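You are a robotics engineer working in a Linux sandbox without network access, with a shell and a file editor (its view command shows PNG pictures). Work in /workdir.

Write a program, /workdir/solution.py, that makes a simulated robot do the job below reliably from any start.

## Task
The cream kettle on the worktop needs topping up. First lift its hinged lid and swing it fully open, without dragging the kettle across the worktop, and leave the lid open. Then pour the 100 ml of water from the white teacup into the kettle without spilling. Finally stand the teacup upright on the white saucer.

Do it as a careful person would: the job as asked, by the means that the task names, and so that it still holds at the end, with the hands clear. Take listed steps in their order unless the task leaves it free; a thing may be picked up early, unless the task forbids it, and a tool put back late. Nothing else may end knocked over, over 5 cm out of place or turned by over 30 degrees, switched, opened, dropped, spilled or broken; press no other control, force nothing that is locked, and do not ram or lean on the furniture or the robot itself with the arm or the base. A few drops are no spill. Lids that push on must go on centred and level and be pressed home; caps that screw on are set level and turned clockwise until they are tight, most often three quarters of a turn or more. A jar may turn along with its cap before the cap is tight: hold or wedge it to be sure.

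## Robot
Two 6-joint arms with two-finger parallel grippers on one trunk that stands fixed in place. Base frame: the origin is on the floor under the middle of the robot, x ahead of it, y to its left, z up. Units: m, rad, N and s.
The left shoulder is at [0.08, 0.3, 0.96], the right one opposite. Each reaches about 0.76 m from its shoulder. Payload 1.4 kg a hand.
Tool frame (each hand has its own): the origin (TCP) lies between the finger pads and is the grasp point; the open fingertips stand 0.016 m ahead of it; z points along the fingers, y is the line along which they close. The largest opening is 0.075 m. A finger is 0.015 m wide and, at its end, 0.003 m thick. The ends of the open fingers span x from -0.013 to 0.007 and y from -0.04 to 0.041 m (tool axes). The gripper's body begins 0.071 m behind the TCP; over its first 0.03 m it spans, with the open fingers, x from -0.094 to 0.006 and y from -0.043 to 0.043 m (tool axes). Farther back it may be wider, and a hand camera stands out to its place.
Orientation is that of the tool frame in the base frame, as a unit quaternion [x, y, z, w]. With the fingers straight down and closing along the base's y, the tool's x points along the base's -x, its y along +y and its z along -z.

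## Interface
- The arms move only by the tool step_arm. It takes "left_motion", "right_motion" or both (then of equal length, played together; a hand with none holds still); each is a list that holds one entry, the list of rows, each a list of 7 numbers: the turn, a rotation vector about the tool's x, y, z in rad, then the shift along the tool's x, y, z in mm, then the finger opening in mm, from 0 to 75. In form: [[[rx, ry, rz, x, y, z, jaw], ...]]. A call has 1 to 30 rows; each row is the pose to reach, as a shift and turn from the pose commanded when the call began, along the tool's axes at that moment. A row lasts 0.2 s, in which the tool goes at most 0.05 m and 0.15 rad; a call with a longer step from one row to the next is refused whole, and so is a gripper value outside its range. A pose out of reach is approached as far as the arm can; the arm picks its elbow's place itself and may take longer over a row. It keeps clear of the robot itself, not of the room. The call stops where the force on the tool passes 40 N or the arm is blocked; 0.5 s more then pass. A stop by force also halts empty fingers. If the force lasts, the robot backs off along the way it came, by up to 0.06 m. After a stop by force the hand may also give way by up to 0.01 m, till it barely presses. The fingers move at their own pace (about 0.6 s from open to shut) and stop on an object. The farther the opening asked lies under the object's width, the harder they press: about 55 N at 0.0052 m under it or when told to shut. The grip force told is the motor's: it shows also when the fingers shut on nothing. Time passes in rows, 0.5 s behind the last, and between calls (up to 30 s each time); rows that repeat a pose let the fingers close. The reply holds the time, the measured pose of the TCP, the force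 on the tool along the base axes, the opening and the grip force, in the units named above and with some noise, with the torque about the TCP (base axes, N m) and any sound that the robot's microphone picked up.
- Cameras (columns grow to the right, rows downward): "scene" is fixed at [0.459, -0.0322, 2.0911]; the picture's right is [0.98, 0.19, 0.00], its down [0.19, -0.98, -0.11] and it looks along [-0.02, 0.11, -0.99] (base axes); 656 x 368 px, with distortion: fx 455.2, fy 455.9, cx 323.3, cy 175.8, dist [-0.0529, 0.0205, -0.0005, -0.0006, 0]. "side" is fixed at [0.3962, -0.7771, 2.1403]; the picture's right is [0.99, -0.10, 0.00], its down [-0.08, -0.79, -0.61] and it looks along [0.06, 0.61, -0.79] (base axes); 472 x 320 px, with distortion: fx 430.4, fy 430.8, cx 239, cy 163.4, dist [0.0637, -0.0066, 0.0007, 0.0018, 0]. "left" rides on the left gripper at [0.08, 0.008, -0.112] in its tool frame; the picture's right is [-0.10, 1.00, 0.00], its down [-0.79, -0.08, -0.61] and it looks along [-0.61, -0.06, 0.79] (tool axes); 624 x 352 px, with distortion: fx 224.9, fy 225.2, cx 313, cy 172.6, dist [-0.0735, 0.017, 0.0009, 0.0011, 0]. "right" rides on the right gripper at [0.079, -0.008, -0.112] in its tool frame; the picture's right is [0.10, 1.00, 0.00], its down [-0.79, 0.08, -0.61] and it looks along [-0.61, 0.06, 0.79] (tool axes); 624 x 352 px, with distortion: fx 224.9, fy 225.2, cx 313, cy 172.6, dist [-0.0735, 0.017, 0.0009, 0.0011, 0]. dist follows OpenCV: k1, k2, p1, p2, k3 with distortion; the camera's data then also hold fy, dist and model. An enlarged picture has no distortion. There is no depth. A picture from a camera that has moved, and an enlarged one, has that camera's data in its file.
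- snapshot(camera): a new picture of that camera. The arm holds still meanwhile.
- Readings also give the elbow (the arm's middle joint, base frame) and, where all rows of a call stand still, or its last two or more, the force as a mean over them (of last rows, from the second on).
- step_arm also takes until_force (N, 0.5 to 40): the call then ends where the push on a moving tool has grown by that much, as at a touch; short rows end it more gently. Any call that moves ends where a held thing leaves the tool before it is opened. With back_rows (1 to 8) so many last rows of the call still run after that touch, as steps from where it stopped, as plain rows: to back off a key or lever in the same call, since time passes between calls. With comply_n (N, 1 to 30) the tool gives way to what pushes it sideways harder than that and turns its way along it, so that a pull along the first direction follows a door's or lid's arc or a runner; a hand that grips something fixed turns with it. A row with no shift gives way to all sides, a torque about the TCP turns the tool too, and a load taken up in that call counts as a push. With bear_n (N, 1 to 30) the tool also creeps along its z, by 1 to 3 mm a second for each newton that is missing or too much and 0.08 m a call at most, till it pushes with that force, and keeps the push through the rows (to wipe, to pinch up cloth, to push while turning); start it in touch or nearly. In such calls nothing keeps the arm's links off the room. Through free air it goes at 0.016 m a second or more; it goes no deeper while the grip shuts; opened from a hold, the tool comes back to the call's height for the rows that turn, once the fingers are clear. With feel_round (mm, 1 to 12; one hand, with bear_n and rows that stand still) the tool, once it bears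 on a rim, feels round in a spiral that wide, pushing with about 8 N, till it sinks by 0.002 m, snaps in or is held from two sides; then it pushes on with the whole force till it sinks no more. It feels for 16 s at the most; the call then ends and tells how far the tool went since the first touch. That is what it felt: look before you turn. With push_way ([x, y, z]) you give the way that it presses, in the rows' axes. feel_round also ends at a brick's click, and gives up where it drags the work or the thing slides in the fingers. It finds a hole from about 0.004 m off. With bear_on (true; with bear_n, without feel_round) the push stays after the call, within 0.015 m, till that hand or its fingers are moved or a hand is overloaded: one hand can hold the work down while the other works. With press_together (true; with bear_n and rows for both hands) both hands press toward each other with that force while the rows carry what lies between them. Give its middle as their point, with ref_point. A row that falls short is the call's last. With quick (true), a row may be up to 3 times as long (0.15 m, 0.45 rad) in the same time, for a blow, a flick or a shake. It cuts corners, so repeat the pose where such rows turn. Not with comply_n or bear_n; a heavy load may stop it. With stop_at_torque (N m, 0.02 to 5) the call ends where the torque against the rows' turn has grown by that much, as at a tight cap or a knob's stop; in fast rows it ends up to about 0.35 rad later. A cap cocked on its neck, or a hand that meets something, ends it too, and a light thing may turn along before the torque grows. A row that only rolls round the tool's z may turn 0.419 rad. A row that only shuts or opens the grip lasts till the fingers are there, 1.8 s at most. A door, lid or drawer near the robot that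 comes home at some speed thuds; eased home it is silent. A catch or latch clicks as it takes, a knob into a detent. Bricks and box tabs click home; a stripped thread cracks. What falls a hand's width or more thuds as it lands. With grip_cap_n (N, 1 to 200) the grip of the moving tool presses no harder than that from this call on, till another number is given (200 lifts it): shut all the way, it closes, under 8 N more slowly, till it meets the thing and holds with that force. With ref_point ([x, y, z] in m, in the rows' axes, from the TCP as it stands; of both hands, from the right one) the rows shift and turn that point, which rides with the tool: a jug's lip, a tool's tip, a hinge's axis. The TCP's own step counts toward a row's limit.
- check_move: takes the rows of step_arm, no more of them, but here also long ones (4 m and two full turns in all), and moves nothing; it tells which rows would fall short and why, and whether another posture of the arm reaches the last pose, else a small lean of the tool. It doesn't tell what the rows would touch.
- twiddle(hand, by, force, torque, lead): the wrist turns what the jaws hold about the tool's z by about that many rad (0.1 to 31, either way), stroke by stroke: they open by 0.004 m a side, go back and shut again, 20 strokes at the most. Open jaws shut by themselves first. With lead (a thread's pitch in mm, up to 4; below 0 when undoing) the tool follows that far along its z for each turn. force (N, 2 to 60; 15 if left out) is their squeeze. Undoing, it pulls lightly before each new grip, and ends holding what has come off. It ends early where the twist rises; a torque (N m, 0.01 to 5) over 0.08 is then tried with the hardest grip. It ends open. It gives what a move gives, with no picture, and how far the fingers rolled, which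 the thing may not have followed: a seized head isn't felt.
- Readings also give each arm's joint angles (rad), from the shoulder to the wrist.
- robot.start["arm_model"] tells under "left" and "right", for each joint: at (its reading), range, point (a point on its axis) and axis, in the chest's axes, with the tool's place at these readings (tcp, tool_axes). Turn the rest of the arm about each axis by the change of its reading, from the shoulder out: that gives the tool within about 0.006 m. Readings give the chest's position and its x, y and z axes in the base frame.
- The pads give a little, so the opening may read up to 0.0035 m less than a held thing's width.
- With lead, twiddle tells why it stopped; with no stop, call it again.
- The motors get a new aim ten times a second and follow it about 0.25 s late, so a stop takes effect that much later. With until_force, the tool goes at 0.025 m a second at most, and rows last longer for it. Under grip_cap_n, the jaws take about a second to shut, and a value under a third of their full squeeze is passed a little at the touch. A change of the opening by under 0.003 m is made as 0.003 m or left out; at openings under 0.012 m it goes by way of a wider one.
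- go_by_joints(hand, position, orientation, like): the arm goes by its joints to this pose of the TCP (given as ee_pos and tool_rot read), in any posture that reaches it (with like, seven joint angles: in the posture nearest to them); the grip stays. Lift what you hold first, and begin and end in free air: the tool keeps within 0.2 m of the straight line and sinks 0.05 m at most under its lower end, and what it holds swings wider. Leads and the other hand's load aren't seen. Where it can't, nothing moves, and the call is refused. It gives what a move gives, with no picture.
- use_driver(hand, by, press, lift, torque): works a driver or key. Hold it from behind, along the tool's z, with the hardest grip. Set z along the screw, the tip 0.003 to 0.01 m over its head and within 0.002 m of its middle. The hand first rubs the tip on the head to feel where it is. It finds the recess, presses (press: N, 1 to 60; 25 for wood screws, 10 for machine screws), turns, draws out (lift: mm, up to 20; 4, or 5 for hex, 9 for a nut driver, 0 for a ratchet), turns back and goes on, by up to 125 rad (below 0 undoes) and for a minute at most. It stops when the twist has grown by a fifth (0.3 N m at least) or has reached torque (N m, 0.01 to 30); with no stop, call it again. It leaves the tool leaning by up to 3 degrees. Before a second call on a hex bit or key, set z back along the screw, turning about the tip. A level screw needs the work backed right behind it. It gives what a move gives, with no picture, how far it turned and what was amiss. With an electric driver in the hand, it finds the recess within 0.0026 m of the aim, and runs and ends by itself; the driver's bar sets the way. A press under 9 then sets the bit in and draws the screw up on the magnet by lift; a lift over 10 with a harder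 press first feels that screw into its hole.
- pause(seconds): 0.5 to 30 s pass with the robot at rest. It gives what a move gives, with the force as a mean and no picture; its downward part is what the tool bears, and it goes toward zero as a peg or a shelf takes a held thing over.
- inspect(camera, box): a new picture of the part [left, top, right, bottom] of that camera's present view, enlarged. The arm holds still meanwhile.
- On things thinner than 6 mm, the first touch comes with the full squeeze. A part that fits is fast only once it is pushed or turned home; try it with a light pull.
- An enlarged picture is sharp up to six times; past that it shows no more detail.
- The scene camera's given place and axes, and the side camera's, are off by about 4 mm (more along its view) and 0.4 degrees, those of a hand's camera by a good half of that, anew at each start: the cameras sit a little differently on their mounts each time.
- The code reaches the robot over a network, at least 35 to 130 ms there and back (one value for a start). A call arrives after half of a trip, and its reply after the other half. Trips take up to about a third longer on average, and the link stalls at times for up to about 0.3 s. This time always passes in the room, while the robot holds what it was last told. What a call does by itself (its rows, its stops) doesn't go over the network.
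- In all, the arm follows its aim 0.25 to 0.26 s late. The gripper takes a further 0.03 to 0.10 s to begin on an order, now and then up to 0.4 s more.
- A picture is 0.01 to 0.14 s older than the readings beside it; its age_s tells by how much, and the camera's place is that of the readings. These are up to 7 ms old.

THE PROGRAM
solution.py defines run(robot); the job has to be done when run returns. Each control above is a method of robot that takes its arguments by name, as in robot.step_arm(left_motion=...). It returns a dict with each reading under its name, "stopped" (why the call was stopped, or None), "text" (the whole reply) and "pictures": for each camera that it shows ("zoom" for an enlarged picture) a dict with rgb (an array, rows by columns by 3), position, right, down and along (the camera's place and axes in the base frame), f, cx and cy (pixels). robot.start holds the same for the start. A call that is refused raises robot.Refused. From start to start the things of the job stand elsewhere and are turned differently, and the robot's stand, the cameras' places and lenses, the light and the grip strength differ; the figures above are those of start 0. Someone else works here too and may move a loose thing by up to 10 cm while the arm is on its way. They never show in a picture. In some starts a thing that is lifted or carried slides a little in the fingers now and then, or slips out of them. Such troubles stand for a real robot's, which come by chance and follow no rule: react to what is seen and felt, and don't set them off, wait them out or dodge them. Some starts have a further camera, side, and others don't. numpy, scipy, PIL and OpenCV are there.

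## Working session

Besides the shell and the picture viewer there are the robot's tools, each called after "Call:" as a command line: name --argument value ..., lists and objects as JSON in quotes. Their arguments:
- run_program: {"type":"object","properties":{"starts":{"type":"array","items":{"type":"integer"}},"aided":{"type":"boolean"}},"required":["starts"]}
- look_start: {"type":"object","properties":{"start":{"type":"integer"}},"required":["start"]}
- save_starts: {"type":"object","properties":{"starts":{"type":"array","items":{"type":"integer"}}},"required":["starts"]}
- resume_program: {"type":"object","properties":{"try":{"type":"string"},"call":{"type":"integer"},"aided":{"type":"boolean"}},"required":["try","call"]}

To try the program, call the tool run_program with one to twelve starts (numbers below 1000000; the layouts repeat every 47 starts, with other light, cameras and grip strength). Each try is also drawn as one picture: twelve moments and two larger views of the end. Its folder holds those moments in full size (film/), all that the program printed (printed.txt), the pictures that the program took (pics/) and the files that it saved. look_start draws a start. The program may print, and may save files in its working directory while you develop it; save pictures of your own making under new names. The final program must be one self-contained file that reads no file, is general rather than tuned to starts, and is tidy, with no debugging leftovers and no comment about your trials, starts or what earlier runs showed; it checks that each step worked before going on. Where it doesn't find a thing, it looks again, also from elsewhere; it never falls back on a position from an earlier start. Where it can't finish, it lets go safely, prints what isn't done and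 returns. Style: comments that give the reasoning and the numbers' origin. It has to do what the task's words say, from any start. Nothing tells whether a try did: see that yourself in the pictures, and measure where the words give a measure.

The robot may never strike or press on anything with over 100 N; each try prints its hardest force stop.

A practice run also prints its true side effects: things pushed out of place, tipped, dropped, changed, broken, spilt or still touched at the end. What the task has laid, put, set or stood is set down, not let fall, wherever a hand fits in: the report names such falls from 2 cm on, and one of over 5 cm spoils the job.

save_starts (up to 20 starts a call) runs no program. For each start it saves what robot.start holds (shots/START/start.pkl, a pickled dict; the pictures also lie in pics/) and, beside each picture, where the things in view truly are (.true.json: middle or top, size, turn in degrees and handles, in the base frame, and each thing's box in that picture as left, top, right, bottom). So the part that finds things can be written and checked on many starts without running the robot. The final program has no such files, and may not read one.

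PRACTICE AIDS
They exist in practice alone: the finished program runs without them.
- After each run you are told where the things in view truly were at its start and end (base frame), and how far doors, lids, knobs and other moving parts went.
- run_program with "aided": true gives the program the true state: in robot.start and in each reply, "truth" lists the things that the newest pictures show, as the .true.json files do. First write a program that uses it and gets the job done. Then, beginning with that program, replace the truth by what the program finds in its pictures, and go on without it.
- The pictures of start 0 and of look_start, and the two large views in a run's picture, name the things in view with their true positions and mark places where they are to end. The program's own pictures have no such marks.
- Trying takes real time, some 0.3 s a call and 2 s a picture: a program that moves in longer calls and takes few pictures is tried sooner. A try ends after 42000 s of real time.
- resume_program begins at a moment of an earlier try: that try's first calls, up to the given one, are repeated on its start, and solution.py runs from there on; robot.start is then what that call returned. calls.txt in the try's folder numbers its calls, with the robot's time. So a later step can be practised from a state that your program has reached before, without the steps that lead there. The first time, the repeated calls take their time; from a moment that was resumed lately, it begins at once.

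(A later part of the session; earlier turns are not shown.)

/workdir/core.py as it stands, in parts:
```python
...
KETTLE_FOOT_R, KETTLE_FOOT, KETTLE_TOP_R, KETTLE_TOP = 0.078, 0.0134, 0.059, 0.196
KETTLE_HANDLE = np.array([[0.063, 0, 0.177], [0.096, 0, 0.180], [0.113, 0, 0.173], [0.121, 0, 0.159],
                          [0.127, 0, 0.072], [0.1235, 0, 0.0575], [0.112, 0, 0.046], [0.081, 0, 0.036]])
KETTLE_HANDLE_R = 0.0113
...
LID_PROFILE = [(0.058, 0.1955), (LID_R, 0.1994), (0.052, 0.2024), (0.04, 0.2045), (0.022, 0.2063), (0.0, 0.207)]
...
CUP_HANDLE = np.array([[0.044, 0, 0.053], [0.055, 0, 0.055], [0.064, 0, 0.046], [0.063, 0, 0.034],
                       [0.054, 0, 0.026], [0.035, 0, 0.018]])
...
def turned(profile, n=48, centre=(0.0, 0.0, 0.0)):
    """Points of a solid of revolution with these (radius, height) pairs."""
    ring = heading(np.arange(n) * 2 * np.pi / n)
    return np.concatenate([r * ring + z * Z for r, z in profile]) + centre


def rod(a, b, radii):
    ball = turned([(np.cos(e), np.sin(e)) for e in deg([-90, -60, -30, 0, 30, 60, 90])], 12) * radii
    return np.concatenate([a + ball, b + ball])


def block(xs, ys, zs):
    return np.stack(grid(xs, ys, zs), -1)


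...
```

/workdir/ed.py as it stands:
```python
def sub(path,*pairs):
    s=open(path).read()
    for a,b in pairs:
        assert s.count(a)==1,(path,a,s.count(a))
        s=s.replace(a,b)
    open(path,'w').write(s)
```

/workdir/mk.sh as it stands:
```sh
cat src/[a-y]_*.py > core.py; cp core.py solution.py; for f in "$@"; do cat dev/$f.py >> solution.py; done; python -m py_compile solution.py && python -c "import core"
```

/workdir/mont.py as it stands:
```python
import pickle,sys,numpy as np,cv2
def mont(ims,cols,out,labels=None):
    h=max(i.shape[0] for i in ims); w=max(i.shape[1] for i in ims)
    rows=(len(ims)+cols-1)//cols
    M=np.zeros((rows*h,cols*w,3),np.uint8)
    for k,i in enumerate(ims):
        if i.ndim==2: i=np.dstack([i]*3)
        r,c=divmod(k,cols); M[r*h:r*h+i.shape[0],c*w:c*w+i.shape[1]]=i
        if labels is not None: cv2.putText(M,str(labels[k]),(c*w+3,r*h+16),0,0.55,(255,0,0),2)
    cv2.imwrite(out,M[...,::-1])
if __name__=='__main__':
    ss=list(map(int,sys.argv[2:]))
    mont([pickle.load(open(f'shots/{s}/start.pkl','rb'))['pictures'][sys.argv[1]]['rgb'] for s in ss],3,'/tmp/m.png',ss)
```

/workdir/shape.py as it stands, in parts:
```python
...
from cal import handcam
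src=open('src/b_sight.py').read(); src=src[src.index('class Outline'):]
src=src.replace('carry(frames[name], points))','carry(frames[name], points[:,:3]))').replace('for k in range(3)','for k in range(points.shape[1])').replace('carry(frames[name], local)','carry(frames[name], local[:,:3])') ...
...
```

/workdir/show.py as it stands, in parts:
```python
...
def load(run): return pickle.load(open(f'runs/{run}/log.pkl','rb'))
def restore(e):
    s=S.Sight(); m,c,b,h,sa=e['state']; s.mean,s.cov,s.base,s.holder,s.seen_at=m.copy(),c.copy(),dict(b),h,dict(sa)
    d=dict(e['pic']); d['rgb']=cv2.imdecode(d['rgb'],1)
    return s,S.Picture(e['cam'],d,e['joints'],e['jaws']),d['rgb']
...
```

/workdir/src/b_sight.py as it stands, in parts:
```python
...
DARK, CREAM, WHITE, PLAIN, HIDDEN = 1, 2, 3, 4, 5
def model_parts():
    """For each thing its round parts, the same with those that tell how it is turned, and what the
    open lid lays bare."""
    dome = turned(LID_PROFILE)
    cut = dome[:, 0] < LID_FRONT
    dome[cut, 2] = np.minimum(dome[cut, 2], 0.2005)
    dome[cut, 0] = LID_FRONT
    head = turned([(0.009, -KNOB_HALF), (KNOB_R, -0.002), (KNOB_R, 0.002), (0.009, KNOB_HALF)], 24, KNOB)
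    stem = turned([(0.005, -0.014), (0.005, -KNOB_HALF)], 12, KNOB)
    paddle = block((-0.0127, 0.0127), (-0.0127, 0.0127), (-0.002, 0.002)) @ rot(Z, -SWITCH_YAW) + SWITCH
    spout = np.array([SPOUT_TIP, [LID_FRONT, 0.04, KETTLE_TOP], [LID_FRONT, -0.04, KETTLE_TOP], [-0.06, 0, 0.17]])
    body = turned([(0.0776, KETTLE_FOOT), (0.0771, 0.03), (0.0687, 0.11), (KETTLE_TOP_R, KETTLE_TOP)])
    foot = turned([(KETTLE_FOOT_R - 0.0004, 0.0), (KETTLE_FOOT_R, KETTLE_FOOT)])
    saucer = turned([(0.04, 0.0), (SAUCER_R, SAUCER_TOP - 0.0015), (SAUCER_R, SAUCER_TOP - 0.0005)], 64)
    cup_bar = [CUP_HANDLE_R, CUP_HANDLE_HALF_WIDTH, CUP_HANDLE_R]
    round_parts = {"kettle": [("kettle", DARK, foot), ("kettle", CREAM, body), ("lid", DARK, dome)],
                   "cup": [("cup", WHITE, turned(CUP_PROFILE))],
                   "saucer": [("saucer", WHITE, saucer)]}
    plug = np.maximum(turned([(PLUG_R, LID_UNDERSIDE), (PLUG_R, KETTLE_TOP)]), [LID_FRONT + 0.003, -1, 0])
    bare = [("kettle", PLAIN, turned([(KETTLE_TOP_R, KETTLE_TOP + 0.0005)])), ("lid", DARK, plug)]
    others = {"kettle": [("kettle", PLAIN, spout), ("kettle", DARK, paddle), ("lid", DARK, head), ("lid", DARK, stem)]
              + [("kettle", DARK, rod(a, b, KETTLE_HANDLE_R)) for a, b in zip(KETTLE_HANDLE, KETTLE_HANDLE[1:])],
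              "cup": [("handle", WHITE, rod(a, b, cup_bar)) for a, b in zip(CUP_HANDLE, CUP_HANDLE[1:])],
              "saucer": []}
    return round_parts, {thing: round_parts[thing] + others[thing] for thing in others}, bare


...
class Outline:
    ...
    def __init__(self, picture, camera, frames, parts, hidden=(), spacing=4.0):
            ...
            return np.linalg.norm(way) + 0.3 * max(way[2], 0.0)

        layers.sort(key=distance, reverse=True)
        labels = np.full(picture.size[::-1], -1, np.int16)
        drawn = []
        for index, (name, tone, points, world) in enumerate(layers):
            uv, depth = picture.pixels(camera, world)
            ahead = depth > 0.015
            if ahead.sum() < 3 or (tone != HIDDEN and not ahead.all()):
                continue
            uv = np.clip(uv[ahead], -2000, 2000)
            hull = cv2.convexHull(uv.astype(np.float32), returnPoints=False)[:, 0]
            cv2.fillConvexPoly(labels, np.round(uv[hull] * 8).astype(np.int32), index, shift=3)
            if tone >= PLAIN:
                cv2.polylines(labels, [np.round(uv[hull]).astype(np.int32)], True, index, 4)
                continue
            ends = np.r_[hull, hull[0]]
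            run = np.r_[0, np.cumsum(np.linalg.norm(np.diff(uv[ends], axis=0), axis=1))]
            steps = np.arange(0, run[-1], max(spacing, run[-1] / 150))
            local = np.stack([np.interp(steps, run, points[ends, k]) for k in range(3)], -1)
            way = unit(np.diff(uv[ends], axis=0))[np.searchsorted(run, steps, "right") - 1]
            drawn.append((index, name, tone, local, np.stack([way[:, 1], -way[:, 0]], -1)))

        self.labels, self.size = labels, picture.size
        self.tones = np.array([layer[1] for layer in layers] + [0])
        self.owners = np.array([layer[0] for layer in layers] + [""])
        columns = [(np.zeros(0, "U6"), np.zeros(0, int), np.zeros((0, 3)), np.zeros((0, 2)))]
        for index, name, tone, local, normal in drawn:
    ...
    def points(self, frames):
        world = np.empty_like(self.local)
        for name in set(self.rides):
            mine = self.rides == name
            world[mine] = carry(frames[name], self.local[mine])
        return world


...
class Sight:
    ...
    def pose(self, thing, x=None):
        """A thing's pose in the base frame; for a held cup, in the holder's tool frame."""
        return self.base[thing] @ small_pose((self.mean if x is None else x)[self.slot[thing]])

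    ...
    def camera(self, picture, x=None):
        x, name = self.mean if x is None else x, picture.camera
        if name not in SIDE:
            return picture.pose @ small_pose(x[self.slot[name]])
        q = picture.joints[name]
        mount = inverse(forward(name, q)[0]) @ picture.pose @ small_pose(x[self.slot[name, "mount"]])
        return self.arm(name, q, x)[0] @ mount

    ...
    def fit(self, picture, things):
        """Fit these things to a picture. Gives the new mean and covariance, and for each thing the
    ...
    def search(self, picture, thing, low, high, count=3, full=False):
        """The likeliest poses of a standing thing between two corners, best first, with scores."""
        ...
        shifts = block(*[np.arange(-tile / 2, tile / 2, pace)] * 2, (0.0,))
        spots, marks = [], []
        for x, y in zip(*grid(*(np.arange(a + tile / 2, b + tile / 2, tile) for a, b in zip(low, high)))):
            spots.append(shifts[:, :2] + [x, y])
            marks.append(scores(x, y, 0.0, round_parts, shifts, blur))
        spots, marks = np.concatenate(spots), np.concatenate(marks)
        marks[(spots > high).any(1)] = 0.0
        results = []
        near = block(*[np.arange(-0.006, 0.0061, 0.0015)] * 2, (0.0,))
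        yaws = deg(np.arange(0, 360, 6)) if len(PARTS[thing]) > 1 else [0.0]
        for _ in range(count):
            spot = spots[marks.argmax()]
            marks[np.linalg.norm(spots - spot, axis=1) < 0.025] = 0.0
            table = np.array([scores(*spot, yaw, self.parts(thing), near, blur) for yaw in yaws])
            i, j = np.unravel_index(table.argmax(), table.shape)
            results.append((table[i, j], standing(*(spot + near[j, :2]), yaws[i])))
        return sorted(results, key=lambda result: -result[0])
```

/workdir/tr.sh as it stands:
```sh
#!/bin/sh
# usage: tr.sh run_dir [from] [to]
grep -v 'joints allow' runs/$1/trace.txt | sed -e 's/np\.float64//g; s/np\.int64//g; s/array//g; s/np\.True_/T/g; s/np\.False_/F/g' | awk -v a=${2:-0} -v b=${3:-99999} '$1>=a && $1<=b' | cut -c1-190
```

View /tmp/m.png

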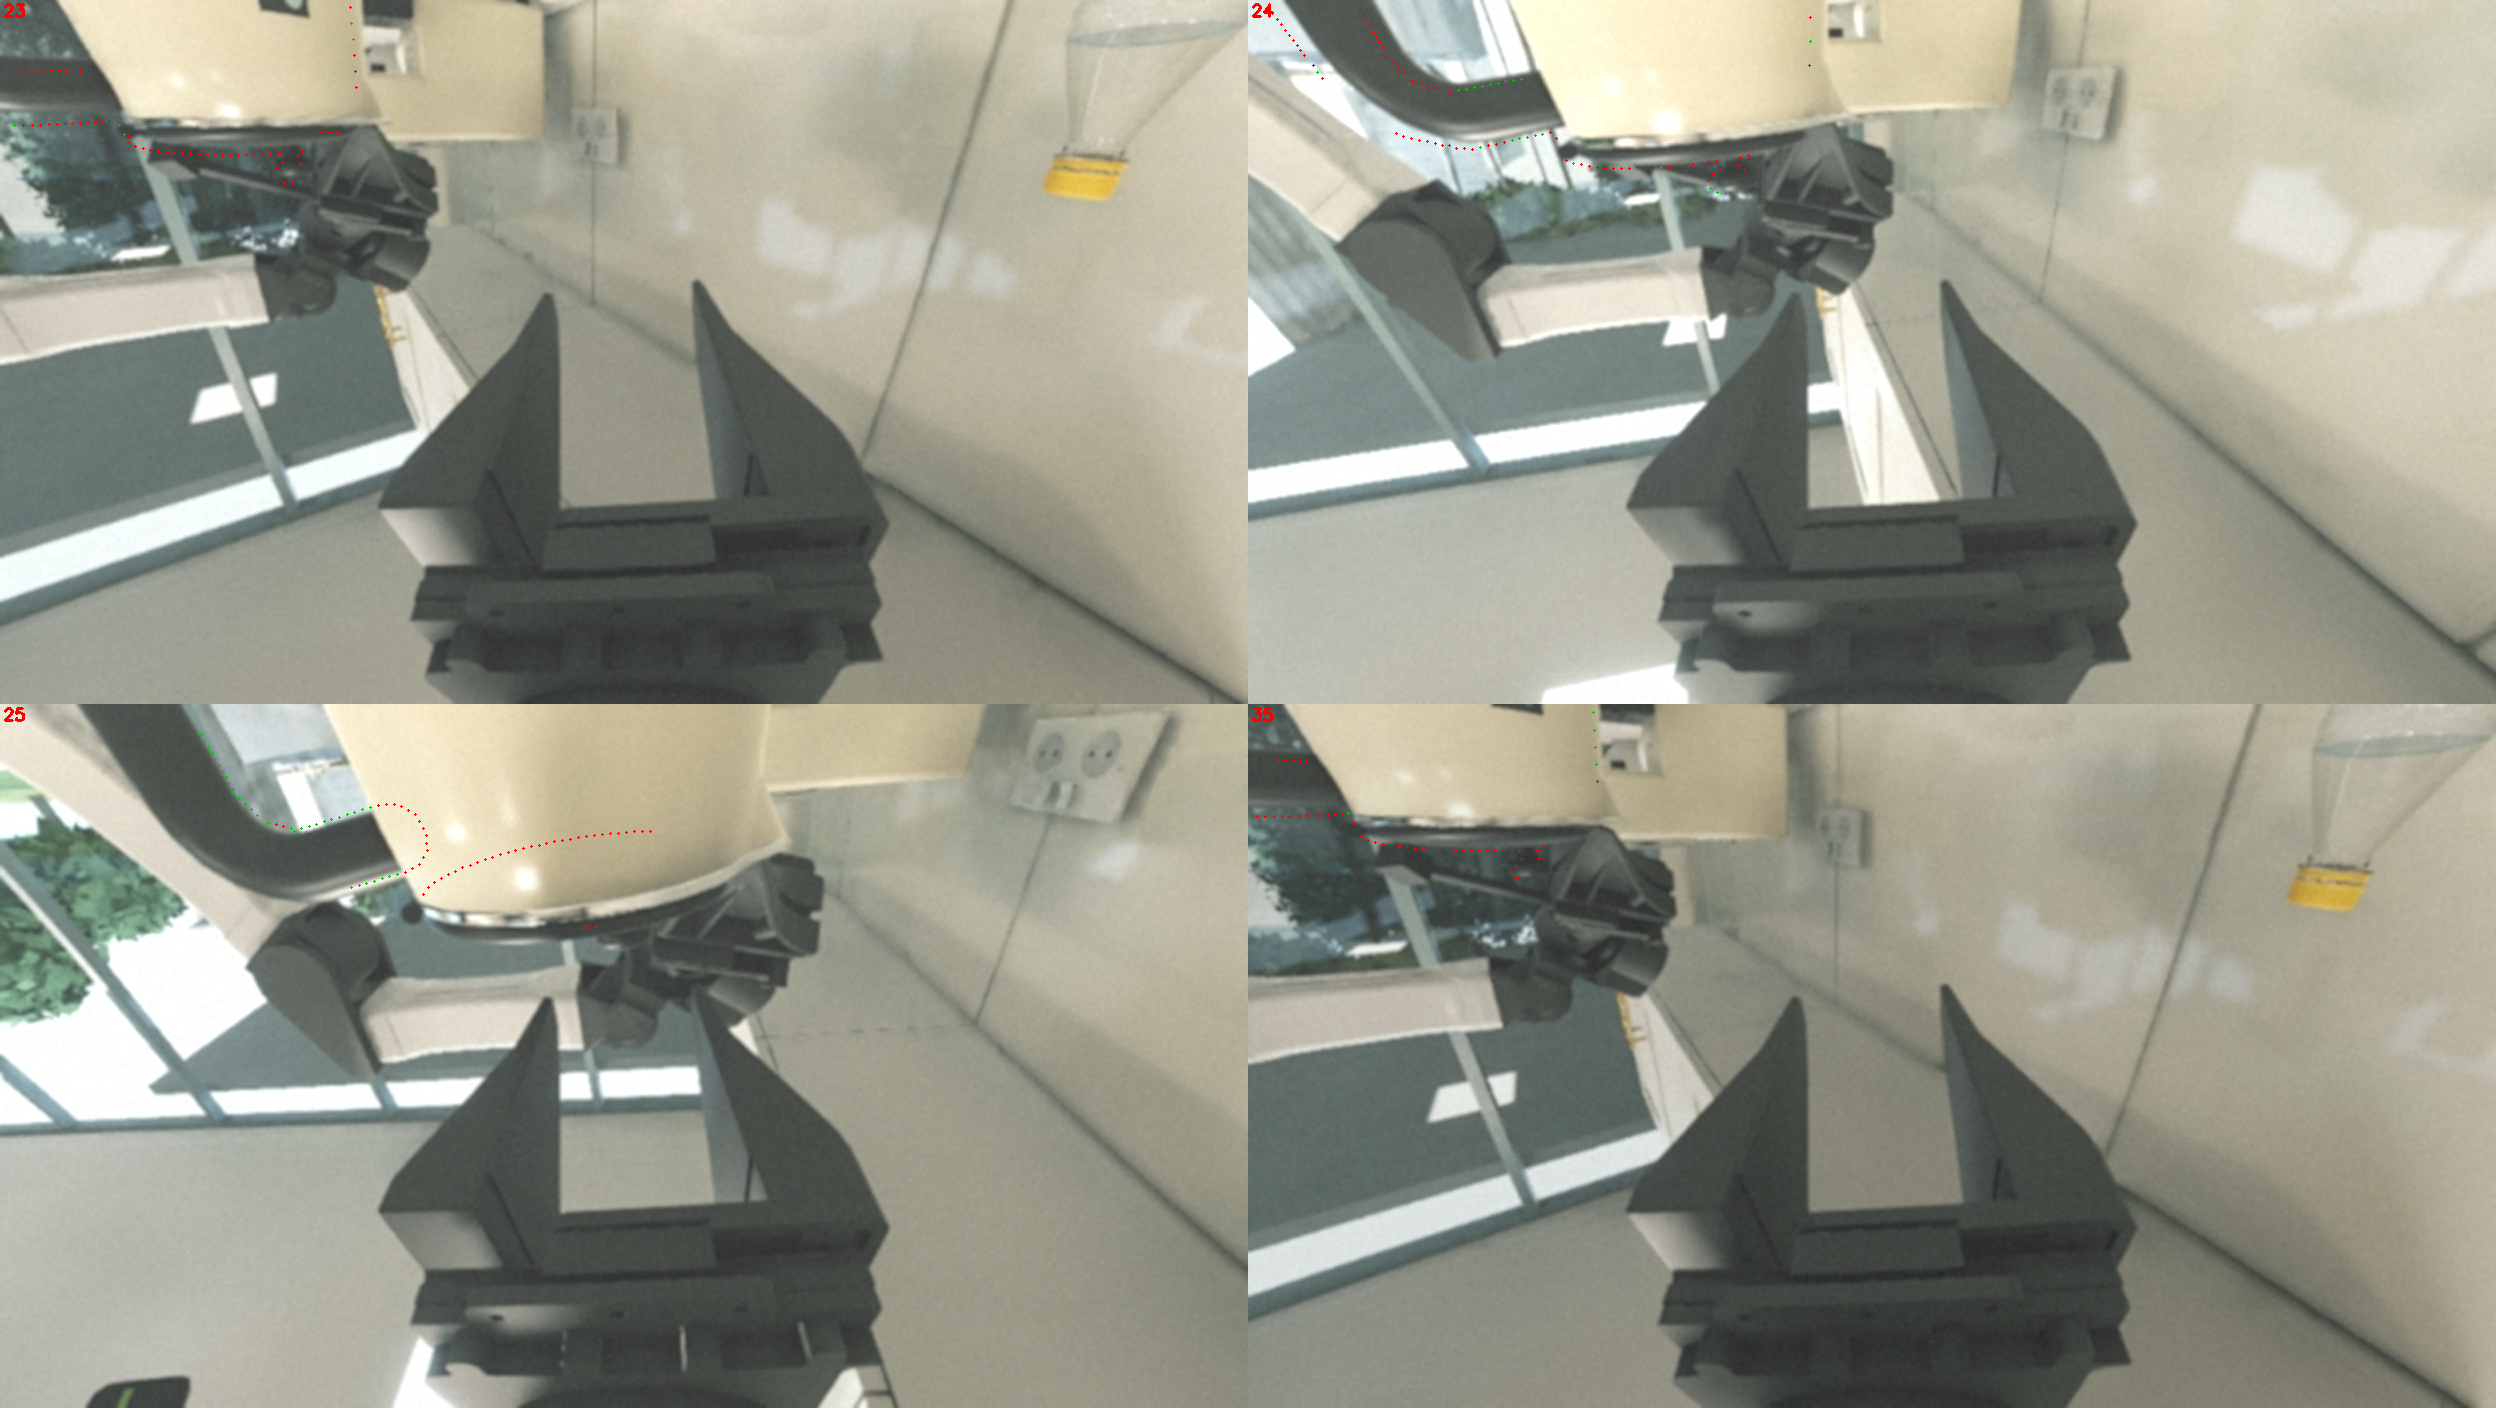

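```bash
cd /workdir && for s in 18 28; do echo == $s; ./tr.sh 046_start$s | grep -B2 -E "^ *[0-9]+     RAISED|plan " | cut -c1-130 | grep -v -- '--' | head -24; done; echo; ./tr.sh 046_start44 | grep -E "RAISED|plan |^ *[0-9]+  [a-z]|take_cup|put_cup" | cut -c1-150
```

```text
== 18
 28    = False
 28   unlatch
 28    plan ('right', ([83., 87.,  0.]), 'spout', ([ 0.917, -0.38 , -0.122]))
 35      fit 20 left kettle 0.35/220 lid 0.34/152 LID -0.0 [0.602, 0.097, 1.109]
 35      RAISED Setback("the kettle isn't where it was")
 35     RAISED Setback("the kettle isn't where it was")
 40    = False
 40   unlatch
 40    plan ('right', ([75., 87.,  0.]), 'spout', ([ 0.837,  0.483, -0.259]))
 67     fit 32 right kettle 0.15/548 saucer 0.00/0 cup 0.00/0 lid 0.27/292 handle 0.00/0 LID -0.0 [0.602, 0.097, 1.109] CUP err [-
 67     fit 32 right kettle 0.15/548 lid 0.28/288 LID -0.0 [0.602, 0.097, 1.109]
 67     RAISED Setback("the kettle isn't where it was")
 75    = False
 75   unlatch
 75    plan ('right', ([75., 87.,  0.]), 'spout', ([ 0.917,  0.38 , -0.122]))
 81      fit 39 left kettle 0.39/224 lid 0.38/168 LID -0.0 [0.602, 0.097, 1.109]
 81      RAISED Setback("the kettle isn't where it was")
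 81     RAISED Setback("the kettle isn't where it was")
 86    = False
 86   unlatch
 86    plan ('right', ([75., 87.,  0.]), 'spout', ([ 0.917,  0.38 , -0.122]))
104     fit 51 right kettle 0.13/536 saucer 0.00/0 cup 0.00/0 lid 0.24/304 handle 0.00/0 LID -0.0 [0.602, 0.097, 1.109] CUP err [-
104     fit 51 right kettle 0.14/540 lid 0.25/308 LID -0.0 [0.602, 0.097, 1.109]
104     RAISED Setback("the kettle isn't where it was")
== 28
 28    = False
 28   unlatch
 28    plan ('right', ([75., 80.,  0.]), 'spout', ([ 0.86 , -0.496, -0.122]))
 89    fit 29 side kettle 0.78/1088 lid 0.48/232 LID 2.9 [0.649, -0.019, 1.109]
 89    = [ 0.588 -0.016  0.91 ] -3
 89   plan ('right', ([45.003, 87.006,  0.15 ]), '30', ([-0.654,  1.396,  1.396,  0.08 ,  0.   ]))
106    fit 37 side kettle 0.69/1028 lid 0.00/192 LID 2.9 [0.649, -0.019, 1.109]
106    = False
106   plan ('right', ([45.003, 87.006,  0.15 ]), '30', ([-0.654,  1.396,  1.396,  0.08 ,  0.   ]))
117    fit 44 side kettle 0.67/1028 lid 0.00/192 LID 2.9 [0.649, -0.019, 1.109]
117    = False
117   plan ('right', ([45.003, 87.006,  0.15 ]), '30', ([-0.654,  1.396,  1.396,  0.08 ,  0.   ]))
128    fit 51 side kettle 0.68/1024 lid 0.00/192 LID 2.9 [0.649, -0.019, 1.109]
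128    = False
128   plan ('right', ([45.003, 87.006,  0.15 ]), '30', ([-0.654,  1.396,  1.396,  0.08 ,  0.   ]))
139    fit 58 side kettle 0.69/1020 lid 0.00/192 LID 2.9 [0.649, -0.019, 1.109]
139    = False
139   plan ('right', ([45.003, 87.006,  0.15 ]), '30', ([-0.654,  1.396,  1.396,  0.08 ,  0.   ]))
150    fit 65 side kettle 0.70/1024 lid 0.00/192 LID 2.9 [0.649, -0.019, 1.109]
150    = False
150   plan ('right', ([45.003, 87.006,  0.15 ]), '30', ([-0.654,  1.396,  1.396,  0.08 ,  0.   ]))

  0  survey
 24  open_lid
 28    plan ('left', ([98., 80.,  0.]), 'handle', ([-0.966,  0.   , -0.259]))
 75   plan ('left', ([105.008,  80.006,  -0.   ]), '82', None)
102  pour
108   take_cup
133   put_cup
159   take_cup
192  serve
194   put_cup
215   take_cup
239   put_cup
261  open_lid
```

```bash
cd /workdir && cat dev/trace.py dev/spy.py; ./tr.sh 046_start7 | grep -v ' fit ' | cut -c1-150 | sed -n 8,60p
```

```text
import pickle,time
np.set_printoptions(precision=3,suppress=True,linewidth=170)
LOG=[]; TR=open('trace.txt','w'); CALLS=[0]; DEPTH=[0]
def say(*a): print('%3d'%CALLS[0],' '*DEPTH[0],*a,file=TR,flush=True)
STATES={}; JOB=[None]; LASTS=[None]
def keep_state():
    j=JOB[0]
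    if j is None: return
    S=j.sight; d={k:v for k,v in j.__dict__.items() if k not in('robot','reading','sight','grip')}
    d['grip']=j.grip and [i for i,g in enumerate(CUP_GRIPS) if g is j.grip][0]
    b=pickle.dumps((d,(S.mean,S.cov,S.base,S.holder,S.seen_at)))
    if b!=LASTS[0]: STATES[CALLS[0]]=LASTS[0]=b
_init=Job.__init__
def _i(self,robot): _init(self,robot); JOB[0]=self
Job.__init__=_i
class Counting:
    def __init__(s,r): s.r=r; s.start=r.start; s.Refused=r.Refused
    def __getattr__(s,n):
        def f(**k):
            keep_state(); out=getattr(s.r,n)(**k); CALLS[0]+=1; s.last=out
            ex=[l for l in out['text'].split('\n') if l and not l.startswith(('left_','right_','chest','stopped: None','time','taken')) and 'joints allow' not in l] if n in('step_arm','pause') else []
            if ex: say('   !',ex)
            return out
        return f
_wrap=Rig.wrap
def _w(self,camera,data):
    P=_wrap(self,camera,data); P.idx=-1
    if not any(data is d for d in self.robot.start['pictures'].values()):
        P.idx=len(LOG); S=self.sight
        d=dict(data); d['rgb']=cv2.imencode('.png',np.asarray(data['rgb'],np.uint8))[1]
        LOG.append(dict(cam=camera,pic=d,tag='',truth=self.robot.last.get('truth'),joints=P.joints,jaws=P.jaws,state=(S.mean.copy(),S.cov.astype(np.float64),dict(S.base),S.holder,dict(S.seen_at))))
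        P.truth=LOG[-1]['truth']
    return P
Rig.wrap=_w
_fit=Sight.fit
def _f(self,P,things):
    r=_fit(self,P,things); ex=''
    T={t['name']:t for t in getattr(P,'truth',None) or []}
    if 'kettle lid' in T and 'kettle' in things: ex+=' LID %s %s'%(T['kettle lid']['now'],T['kettle lid']['pivot'])
    if 'teacup' in T and 'cup' in things:
        C=self.frames(P.joints,r[0])['cup']; ex+=' CUP err %s tilt %.0f/%s'%(np.round(1000*((C@[.013,0,.031,1])[:3]-T['teacup']['centre'])),np.degrees(np.arccos(min(C[2,2],1))),T['teacup']['tilt'])
    say('fit',P.idx,P.camera,' '.join('%s %.2f/%d'%(k,*v) for k,v in r[2].items())+ex); return r
Sight.fit=_f
def traced(cls,name,after=None):
    f=getattr(cls,name)
    def g(self,*a,**k):
        say(name,*[x for x in a if isinstance(x,str)]); DEPTH[0]+=1
        try:
            r=f(self,*a,**k)
            if after: say('=',after(self,r,*a))
            return r
        except Exception as e: say('RAISED',repr(e)); raise
        finally: DEPTH[0]-=1
    setattr(cls,name,g)
def _p(T): return '%s %.0f'%(T[:3,3],np.degrees(np.arctan2(T[1,0],T[0,0])))
traced(Scout,'find',lambda s,r,t:_p(s.sight.pose(t)))
traced(Scout,'reach',lambda s,r,h,t,a,g,j:np.round(1000*(inverse(s.sight.pose(t))@s.tool(h)-g)[:3,3],1))
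traced(Job,'hold_kettle',lambda s,r,h,hold,*a:((inverse(s.sight.pose('kettle'))@s.tool(h)@np.r_[hold.point,1])[:3],s.width(h)))
traced(Job,'take_cup',lambda s,r,p:(p.picks[0],s.width(s.sight.holder),s.sight.mean[s.sight.slot['cup']]))
traced(Job,'put_cup',lambda s,r,p:_p(s.cup()))
traced(Job,'lid_is_open',lambda s,r:r); traced(Job,'work_catch')
traced(Job,'swing',lambda s,r,h,p,a,b,m:'%.1f'%np.degrees(m()))
for n in ('survey','open_lid','unlatch','push_lid','pour','tip_cup','serve','lower_and_release','clear_hands','give_up'): traced(Job,n)
_ck=Job.check_knob
def _c(s,h):
    K=inverse(s.sight.pose('kettle')); ex=''
    if 'truth' in s.robot.start and SPY: s.robot.snapshot(camera='scene'); T={t['name']:t for t in s.robot.last['truth']}; l,k=T.get('kettle lid',{}),T.get('kettle',{}); ex='TRUE lid %s piv %s tilt %s yaw %s'%(l.get('now'),l.get('pivot'),k.get('tilt'),k.get('yaw'))
    say('knob w%.0f'%(1000*s.width(h)),'a%.1f'%np.degrees(s.knob_angle(h)),*[np.round(1000*(K@s.tool(x))[:3,3]).astype(int) for x in (h,other(h))],'roll %.0f'%np.degrees(np.arcsin(s.tool(h)[2,1])),ex)
    _ck(s,h)
Job.check_knob=_c
_lean=Rig.lean
def _l(s,h,f,*at): a=s.tool(h); _lean(s,h,f,*at); say('lean',h,f,np.round(1000*(s.tool(h)-a)[:3,3],1))
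Rig.lean=_l
_pu=plan_unlatching; _ps=plan_swing
def plan_unlatching(*a):
    p=_pu(*a); say('plan',p and (p[0],np.round(p[1]*[57.3,57.3,1]),p[2].name,p[3][:3,2])); return p
def plan_swing(*a):
    p=_ps(*a); say('plan',p and (p[0],p[1]*[57.3,57.3,1],'%.0f'%np.degrees(p[2]),p[3])); return p
_hm=Sight.handle_marks
def _h(s,P,t):
    m=_hm(s,P,t); i=m.argmax(); far=np.abs((t-t[i]+np.pi)%(2*np.pi)-np.pi)>0.35
    say('marks',P.idx,P.camera,'now %.0f best %.0f at %.0f other %.0f'%(m[[-1,0,1]].max(),m[i],np.degrees(t[i]),m[far].max())); return m
Sight.handle_marks=_h
SPY=False
_run=run
def run(robot):
    try: (experiment if 'experiment' in globals() else _run)(Counting(robot))
    except Setback as e: print('SETBACK',e)
    finally: pickle.dump(LOG,open('log.pkl','wb')); pickle.dump(STATES,open('states.pkl','wb'))
SPY=True
 14    marks 9 side now 64 best 64 at 0 other 4
 14    = [0.525 0.357 0.91 ] -169
 24  open_lid
 24   lid_is_open
 24    find kettle
 26     = [0.634 0.084 0.91 ] -155
 28    = False
 28   unlatch
 28    plan ('left', ([98., 80.,  0.]), 'handle', ([-0.966,  0.   , -0.259]))
 28    hold_kettle right
 28     reach right kettle
 43      = [-0.1 -0.6 -0.8]
 45     lean right [-0. -0. -4.] [-0.1  0.2 -1.4]
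 45     = (([ 0.088, -0.   ,  0.177]), 0.0238)
 45    reach left kettle
 59     = [-0.7  0.4  0.4]
 61    knob w23 a-0.1 [-14  -4 220] [ 89   1 175] roll -0 TRUE lid -0.0 piv [0.582, 0.06, 1.109] tilt 0 yaw -155.0
 61    work_catch left
 63     knob w23 a0.7 [-13  -3 221] [ 89   1 175] roll 0 TRUE lid 0.1 piv [0.583, 0.059, 1.109] tilt 0 yaw -155.0
 65     knob w23 a7.0 [-13  -2 229] [ 87   2 175] roll 5 TRUE lid 7.4 piv [0.585, 0.058, 1.109] tilt 0 yaw -156.0
 66    clear_hands
 69     lean right [0. 0. 4.] [ 1.  -0.7  1.9]
 73   find kettle
 75    = [0.637 0.082 0.91 ] -155
 75   plan ('left', ([112.508,  80.006,  -0.   ]), '82', None)
 75   reach left kettle
 87    = [ 0.3 -0.   0.6]
 89   knob w22 a2.8 [-11  -5 223] [639 394 212] roll 2 TRUE lid 2.7 piv [0.586, 0.058, 1.109] tilt 0 yaw -155.0
 89   swing left
 90    = 15.7
 91   knob w22 a15.7 [ -3  -4 237] [639 393 213] roll 14 TRUE lid 15.9 piv [0.586, 0.058, 1.109] tilt 0 yaw -155.0
 91   swing left
 92    = 82.7
 93   knob w22 a82.7 [ 69  -3 269] [639 393 213] roll 66 TRUE lid 82.0 piv [0.589, 0.056, 1.109] tilt 0 yaw -155.0
 93   clear_hands
 96   lid_is_open
 96    find kettle
 98     = [0.639 0.08  0.91 ] -155
100    = True
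100  pour
100   find kettle
102    = [0.64 0.08 0.91] -155
102   find saucer
104    = [ 0.47  -0.185  0.91 ] -1
104   find cup
106    marks 43 scene now 47 best 47 at 0 other 14
106    marks 44 side now 63 best 63 at 0 other 4
106    = [0.524 0.356 0.91 ] -169
106   take_cup
106    reach left cup
109     marks 45 left now 85 best 85 at 0 other 15
111     marks 46 left now 66 best 66 at 0 other 4
113     marks 47 left now 62 best 62 at 0 other 9
```

```bash
cd /workdir && ./tr.sh 046_start28 89 104 | cut -c1-150; python show.py 046_start18 20 32 046_start28 31 32 33 -nofit -s1 -w2
```

```text
 89    fit 29 side kettle 0.78/1088 lid 0.48/232 LID 2.9 [0.649, -0.019, 1.109]
 89    = [ 0.588 -0.016  0.91 ] -3
 89   plan ('right', ([45.003, 87.006,  0.15 ]), '30', ([-0.654,  1.396,  1.396,  0.08 ,  0.   ]))
 89   reach right kettle
 91    fit 30 right kettle 0.91/468 saucer 0.00/0 cup 0.00/0 lid 0.83/192 handle 0.00/0 LID 2.9 [0.649, -0.019, 1.109] CUP err [ 3. -0. -0.] tilt 0/0
 93    fit 31 right kettle 0.81/324 saucer 0.00/0 cup 0.00/0 lid 0.83/164 handle 0.00/0 LID 2.9 [0.649, -0.019, 1.109] CUP err [ 3. -0. -0.] tilt 0/0
 95    fit 32 right kettle 0.80/176 saucer 0.00/0 cup 0.00/0 lid 0.89/140 handle 0.00/0 LID 2.9 [0.649, -0.019, 1.109] CUP err [ 3. -0. -0.] tilt 0/0
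100    fit 33 right kettle 0.30/460 saucer 0.00/0 cup 0.00/0 lid 0.49/288 handle 0.00/0 LID 2.9 [0.649, -0.019, 1.109] CUP err [ 3. -0. -0.] tilt 0/0
100    fit 33 right kettle 0.30/460 lid 0.49/288 LID 2.9 [0.649, -0.019, 1.109]
100    RAISED Setback("the kettle isn't where it was")
100   RAISED Setback("the kettle isn't where it was")
100  clear_hands
102  open_lid
102   lid_is_open
102    find kettle
103     fit 34 scene kettle 0.82/852 lid 0.96/312 LID 2.9 [0.649, -0.019, 1.109]
104     fit 35 side kettle 0.80/1092 lid 0.62/232 LID 2.9 [0.649, -0.019, 1.109]
104     = [ 0.588 -0.017  0.91 ] -3
```

View /tmp/m.png

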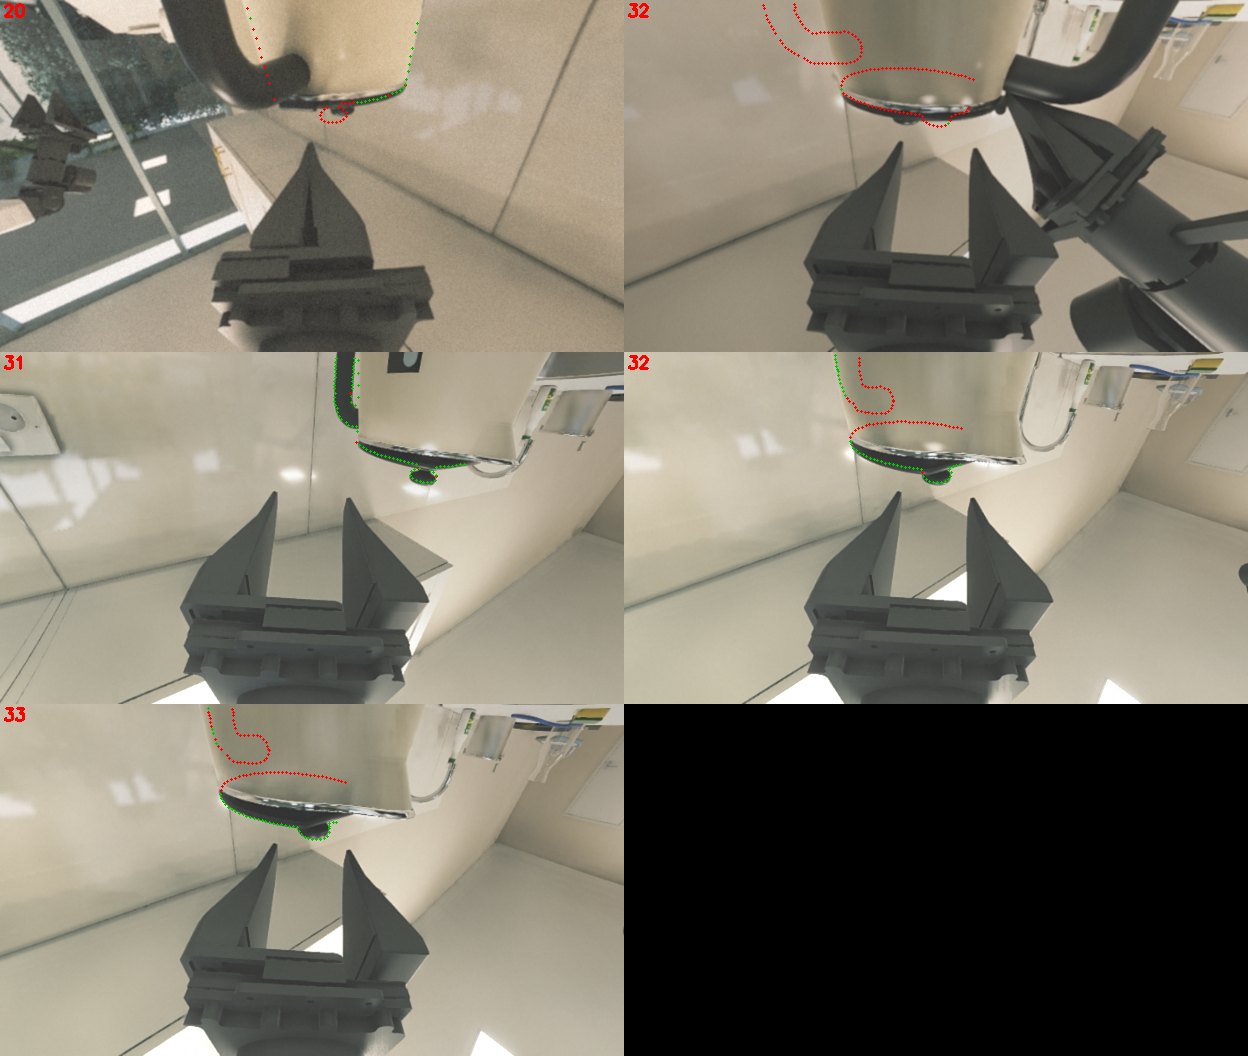

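```bash
cd /workdir && ./tr.sh 046_start18 0 28 | cut -c1-130; python show.py 046_start18 1 2 -nofit -s1 -w2
```

```text
  0  survey
  4   find kettle
  6    fit 1 scene kettle 0.50/808 lid 0.91/260 LID -0.0 [0.602, 0.097, 1.109]
  7    fit 2 side kettle 0.53/708 lid 0.56/180 LID -0.0 [0.602, 0.097, 1.109]
  7    = [0.657 0.073 0.91 ] -35
  8   find saucer
 10    fit 5 scene saucer 1.00/600
 11    fit 6 side saucer 0.87/564
 11    = [ 0.49  -0.241  0.91 ] -0
 11   find cup
 13    fit 8 scene cup 0.80/692 handle 0.57/120 CUP err [ 0.  2. -0.] tilt 0/0
 14    fit 9 side cup 0.73/672 handle 0.61/164 CUP err [-0.  4. -0.] tilt 0/0
 14    marks 8 scene now 22 best 22 at 0 other -0
 14    marks 9 side now 59 best 59 at 0 other 0
 14    = [0.52 0.45 0.91] 157
 16   fit 10 left kettle 0.74/456 saucer 0.00/0 cup 0.74/124 lid 0.81/104 handle 0.00/0 LID -0.0 [0.602, 0.097, 1.109] CUP err [-0
 18   fit 11 left kettle 0.77/292 saucer 0.54/184 cup 0.00/0 lid 0.69/64 handle 0.00/0 LID -0.0 [0.602, 0.097, 1.109] CUP err [-0.
 21   fit 12 right kettle 0.50/564 saucer 1.00/192 cup 1.00/40 lid 0.47/120 handle 0.00/0 LID -0.0 [0.602, 0.097, 1.109] CUP err [
 23   fit 13 right kettle 0.46/512 saucer 1.00/52 cup 0.58/192 lid 0.68/76 handle 0.47/68 LID -0.0 [0.602, 0.097, 1.109] CUP err [
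 24  open_lid
 24   lid_is_open
 24    find kettle
 25     fit 14 scene kettle 0.50/824 lid 0.88/260 LID -0.0 [0.602, 0.097, 1.109]
 26     fit 15 side kettle 0.57/716 lid 0.58/180 LID -0.0 [0.602, 0.097, 1.109]
 26     = [0.657 0.072 0.91 ] -34
 28    fit 16 scene kettle 0.50/808 lid 0.92/256 LID -0.0 [0.602, 0.097, 1.109]
 28    fit 17 side kettle 0.53/712 lid 0.54/184 LID -0.0 [0.602, 0.097, 1.109]
 28    fit 16 scene kettle 0.22/716 lid 0.00/276 LID -0.0 [0.602, 0.097, 1.109]
 28    fit 17 side kettle 0.48/588 lid 0.00/112 LID -0.0 [0.602, 0.097, 1.109]
 28    = False
 28   unlatch
 28    plan ('right', ([83., 87.,  0.]), 'spout', ([ 0.917, -0.38 , -0.122]))
 28    hold_kettle left
 28     reach left kettle
```

View /tmp/m.png

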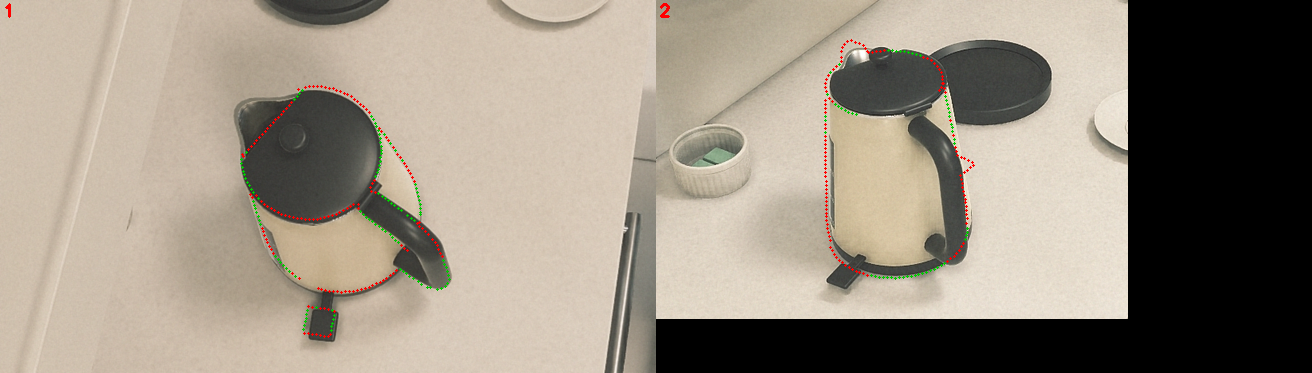

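```bash
cd /workdir && cat > t_tmp.py <<'E'
import show,core as S,numpy as np
np.set_printoptions(precision=3,suppress=True,linewidth=170)
L=show.load('046_start18')
s,P,rgb=show.restore(L[1]); spot=s.pose('kettle')[:2,3]; print(spot,np.degrees(np.arctan2(*s.pose('kettle')[1::-1,0])))
print([ (t['name'],t.get('centre'),t.get('yaw')) for t in L[1]['truth']])
for r in s.search(P,'kettle',spot-.02,spot+.02,count=3): print(r[0],r[1][:2,3],np.degrees(np.arctan2(*r[1][1::-1,0])))
print(s.fit(P,['kettle'])[2])
E
python t_tmp.py; cat t_search.py lib.py
```

```text
[0.662 0.073] 150.0
[('kettle lid', [0.654, 0.07, 1.109], None), ('teacup', [0.508, 0.451, 0.941], 157.0), ('kettle', [0.629, 0.083, 1.008], 153.0), ('saucer', [0.489, -0.242, 0.92], -145.0), ('coffee machine pod lever', [0.685, -0.6, 1.145], None)]
0.48667702098058635 [0.659 0.078] -36.000000000000014
0.1971732004836019 [0.671 0.054] 144.0
0.14881059613581976 [0.643 0.059] 138.0
{'kettle': (np.float64(0.7078651685393258), np.int64(1068)), 'lid': (np.float64(0.7623762376237624), np.int64(404))}
from lib import *
import sys,time
def startpic(s,c):
    d=pickle.load(open(f'shots/{s}/start.pkl','rb')); return mkpic(dict(cam=c,pic=d['pictures'][c],read=d))
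def yaw(T): return np.arctan2(T[1,0],T[0,0])
if __name__=='__main__':
  for s in range(int(sys.argv[1]),int(sys.argv[2])):
    P=startpic(s,sys.argv[3]); F=truth_frames(s); S=Sight(); o='%2d'%s; t0=time.time()
    for th in PARTS:
        r=S.search(P,th,(0.33,-0.58),(0.84,0.56),full=th=="cup"); T=r[0][1]; e=np.linalg.norm((T-F[th])[:2,3]); dy=np.degrees(yaw(inverse(T)@F[th]))
        o+=' | %s %.2f/%.2f %3d %4d%s'%(th[0],r[0][0],r[1][0],e*1000,dy*(th!='saucer'),'*' if e>.03 else ' ')
        S.put(th,T,six(.005,0,0,.1))
    print(o,'%.0fs'%(time.time()-t0))
import glob,pickle
for _f in sorted(glob.glob('/workdir/src/[a-y]_*.py')): exec(compile(open(_f).read(),_f,'exec'))
from mont import mont
def loadr(n,s): return pickle.load(open(f'/workdir/runs/{n:03d}_start{s}/log.pkl','rb'))
def mkpic(e):
    r=e['read']; P=Picture(e['cam'],e['pic'],{h:np.delete(r[h+'_joint angles'],2) for h in SIDE},{h:r[h+'_width'] for h in SIDE}); P.rgb=e['pic']['rgb']; return P
def truth_frames(s):
    from tab import truth
    t=truth(s%47); k=t['kettle lid']; yaw=np.arctan2(-k['axis'][0],k['axis'][1]); yaw=deg(t['kettle']['yaw'])
    K=standing(*k['centre'][:2],yaw); cy=deg(t['teacup']['yaw']); c=np.array(t['teacup']['centre'])-0.013*heading(cy)
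    return {'kettle':K,'lid':K,'cup':standing(c[0],c[1],cy),'saucer':standing(*t['saucer']['centre'][:2])}
def draw(P,cam,frames,o,s=1,ok=None):
    im=cv2.resize(P.rgb,None,fx=s,fy=s,interpolation=cv2.INTER_CUBIC) if s!=1 else P.rgb.copy()
    uv=P.pixels(cam,o.points(frames))[0]
    for i,(u,v) in enumerate(uv):
        c=(255,0,0) if ok is not None and not ok[i] else (0,200,0)
        x,y=int(round((u+.5)*s-.5)),int(round((v+.5)*s-.5))
        if 0<=x<im.shape[1]-1 and 0<=y<im.shape[0]-1: im[y:y+(2 if s>1 else 1),x:x+2]=c
    return im
```

```bash
cd /workdir && cat ed.py && python - <<'E'
from ed import sub
sub('src/b_sight.py',
("""    dome = turned(LID_PROFILE)
    cut""","""    round_dome, dome = turned(LID_PROFILE), turned(LID_PROFILE)
    cut"""),
("""    body = turned([(0.0776, KETTLE_FOOT), (0.0771, 0.03), (0.0687, 0.11), (KETTLE_TOP_R, KETTLE_TOP)])
""","""    # Many rings, so that the body keeps its shape where only some of it is ahead of a camera.
    heights = np.linspace(KETTLE_FOOT, KETTLE_TOP, 12)
    radii = np.interp(heights, [KETTLE_FOOT, 0.03, 0.11, KETTLE_TOP], [0.0776, 0.0771, 0.0687, KETTLE_TOP_R])
    body = turned(zip(radii, heights))
"""),
("""("kettle", CREAM, body), ("lid", DARK, dome)],""","""("kettle", CREAM, body), ("lid", DARK, round_dome)],"""),
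("""    others = {"kettle": [("kettle", PLAIN, spout), ("kettle", DARK, paddle), ("lid", DARK, head), ("lid", DARK, stem)]
              + [("kettle", DARK, rod(a, b, KETTLE_HANDLE_R)) for a, b in zip(KETTLE_HANDLE, KETTLE_HANDLE[1:])],
              "cup": [("handle", WHITE, rod(a, b, cup_bar)) for a, b in zip(CUP_HANDLE, CUP_HANDLE[1:])],
              "saucer": []}
    return round_parts, {thing: round_parts[thing] + others[thing] for thing in others}, bare
""","""    kettle = round_parts["kettle"][:2] + [("kettle", PLAIN, spout), ("kettle", DARK, paddle)]
    kettle += [("kettle", DARK, rod(a, b, KETTLE_HANDLE_R)) for a, b in zip(KETTLE_HANDLE, KETTLE_HANDLE[1:])]
    kettle += [("lid", DARK, part) for part in (dome, head, stem)]
    cup = round_parts["cup"] + [("handle", WHITE, rod(a, b, cup_bar)) for a, b in zip(CUP_HANDLE, CUP_HANDLE[1:])]
    return round_parts, dict(round_parts, kettle=kettle, cup=cup), bare
"""),
("""            if ahead.sum() < 3 or (tone != HIDDEN and not ahead.all()):
""","""            if ahead.sum() < 3:
"""),
("""            run = np.r_[0, np.cumsum(np.linalg.norm(np.diff(uv[ends], axis=0), axis=1))]
""","""            run = np.linalg.norm(np.diff(np.clip(uv[ends], 0, picture.size), axis=0), axis=1)
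            run = np.r_[0, np.cumsum(run + 1e-6)]
"""),
("np.interp(steps, run, points[ends, k])","np.interp(steps, run, points[ahead][ends, k])"),
("""        near = block(*[np.arange(-0.006, 0.0061, 0.0015)] * 2, (0.0,))""","""        near = block(*[np.arange(-0.014, 0.0141, 0.002)] * 2, (0.0,))"""),
)
E
sh mk.sh trace spy && python t_tmp.py && python show.py 046_start2 23 24 25 35 046_start28 32 33 -s1 -w2
```

```text
def sub(path,*pairs):
    s=open(path).read()
    for a,b in pairs:
        assert s.count(a)==1,(path,a,s.count(a))
        s=s.replace(a,b)
    open(path,'w').write(s)
[0.662 0.073] 150.0
[('kettle lid', [0.654, 0.07, 1.109], None), ('teacup', [0.508, 0.451, 0.941], 157.0), ('kettle', [0.629, 0.083, 1.008], 153.0), ('saucer', [0.489, -0.242, 0.92], -145.0), ('coffee machine pod lever', [0.685, -0.6, 1.145], None)]
0.4857062560721021 [0.661 0.079] 156.0
0.4005508084986893 [0.667 0.078] 156.0
0.3556901350586142 [0.663 0.07 ] 150.0
{'kettle': (np.float64(0.7018867924528301), np.int64(1060)), 'lid': (np.float64(0.7524752475247525), np.int64(404))}
{'kettle': (0.42, 372), 'lid': (0.46, 192)} lid 0.4
{'kettle': (0.59, 372), 'lid': (0.5, 128)} lid 0.3
{'kettle': (0.78, 128)} lid 0.3
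{'kettle': (0.31, 256), 'lid': (0.2, 160)} lid -0.1
{'kettle': (0.74, 188), 'lid': (0.86, 140)} lid 2.4
{'kettle': (0.78, 184), 'lid': (0.87, 152)} lid 2.5
```

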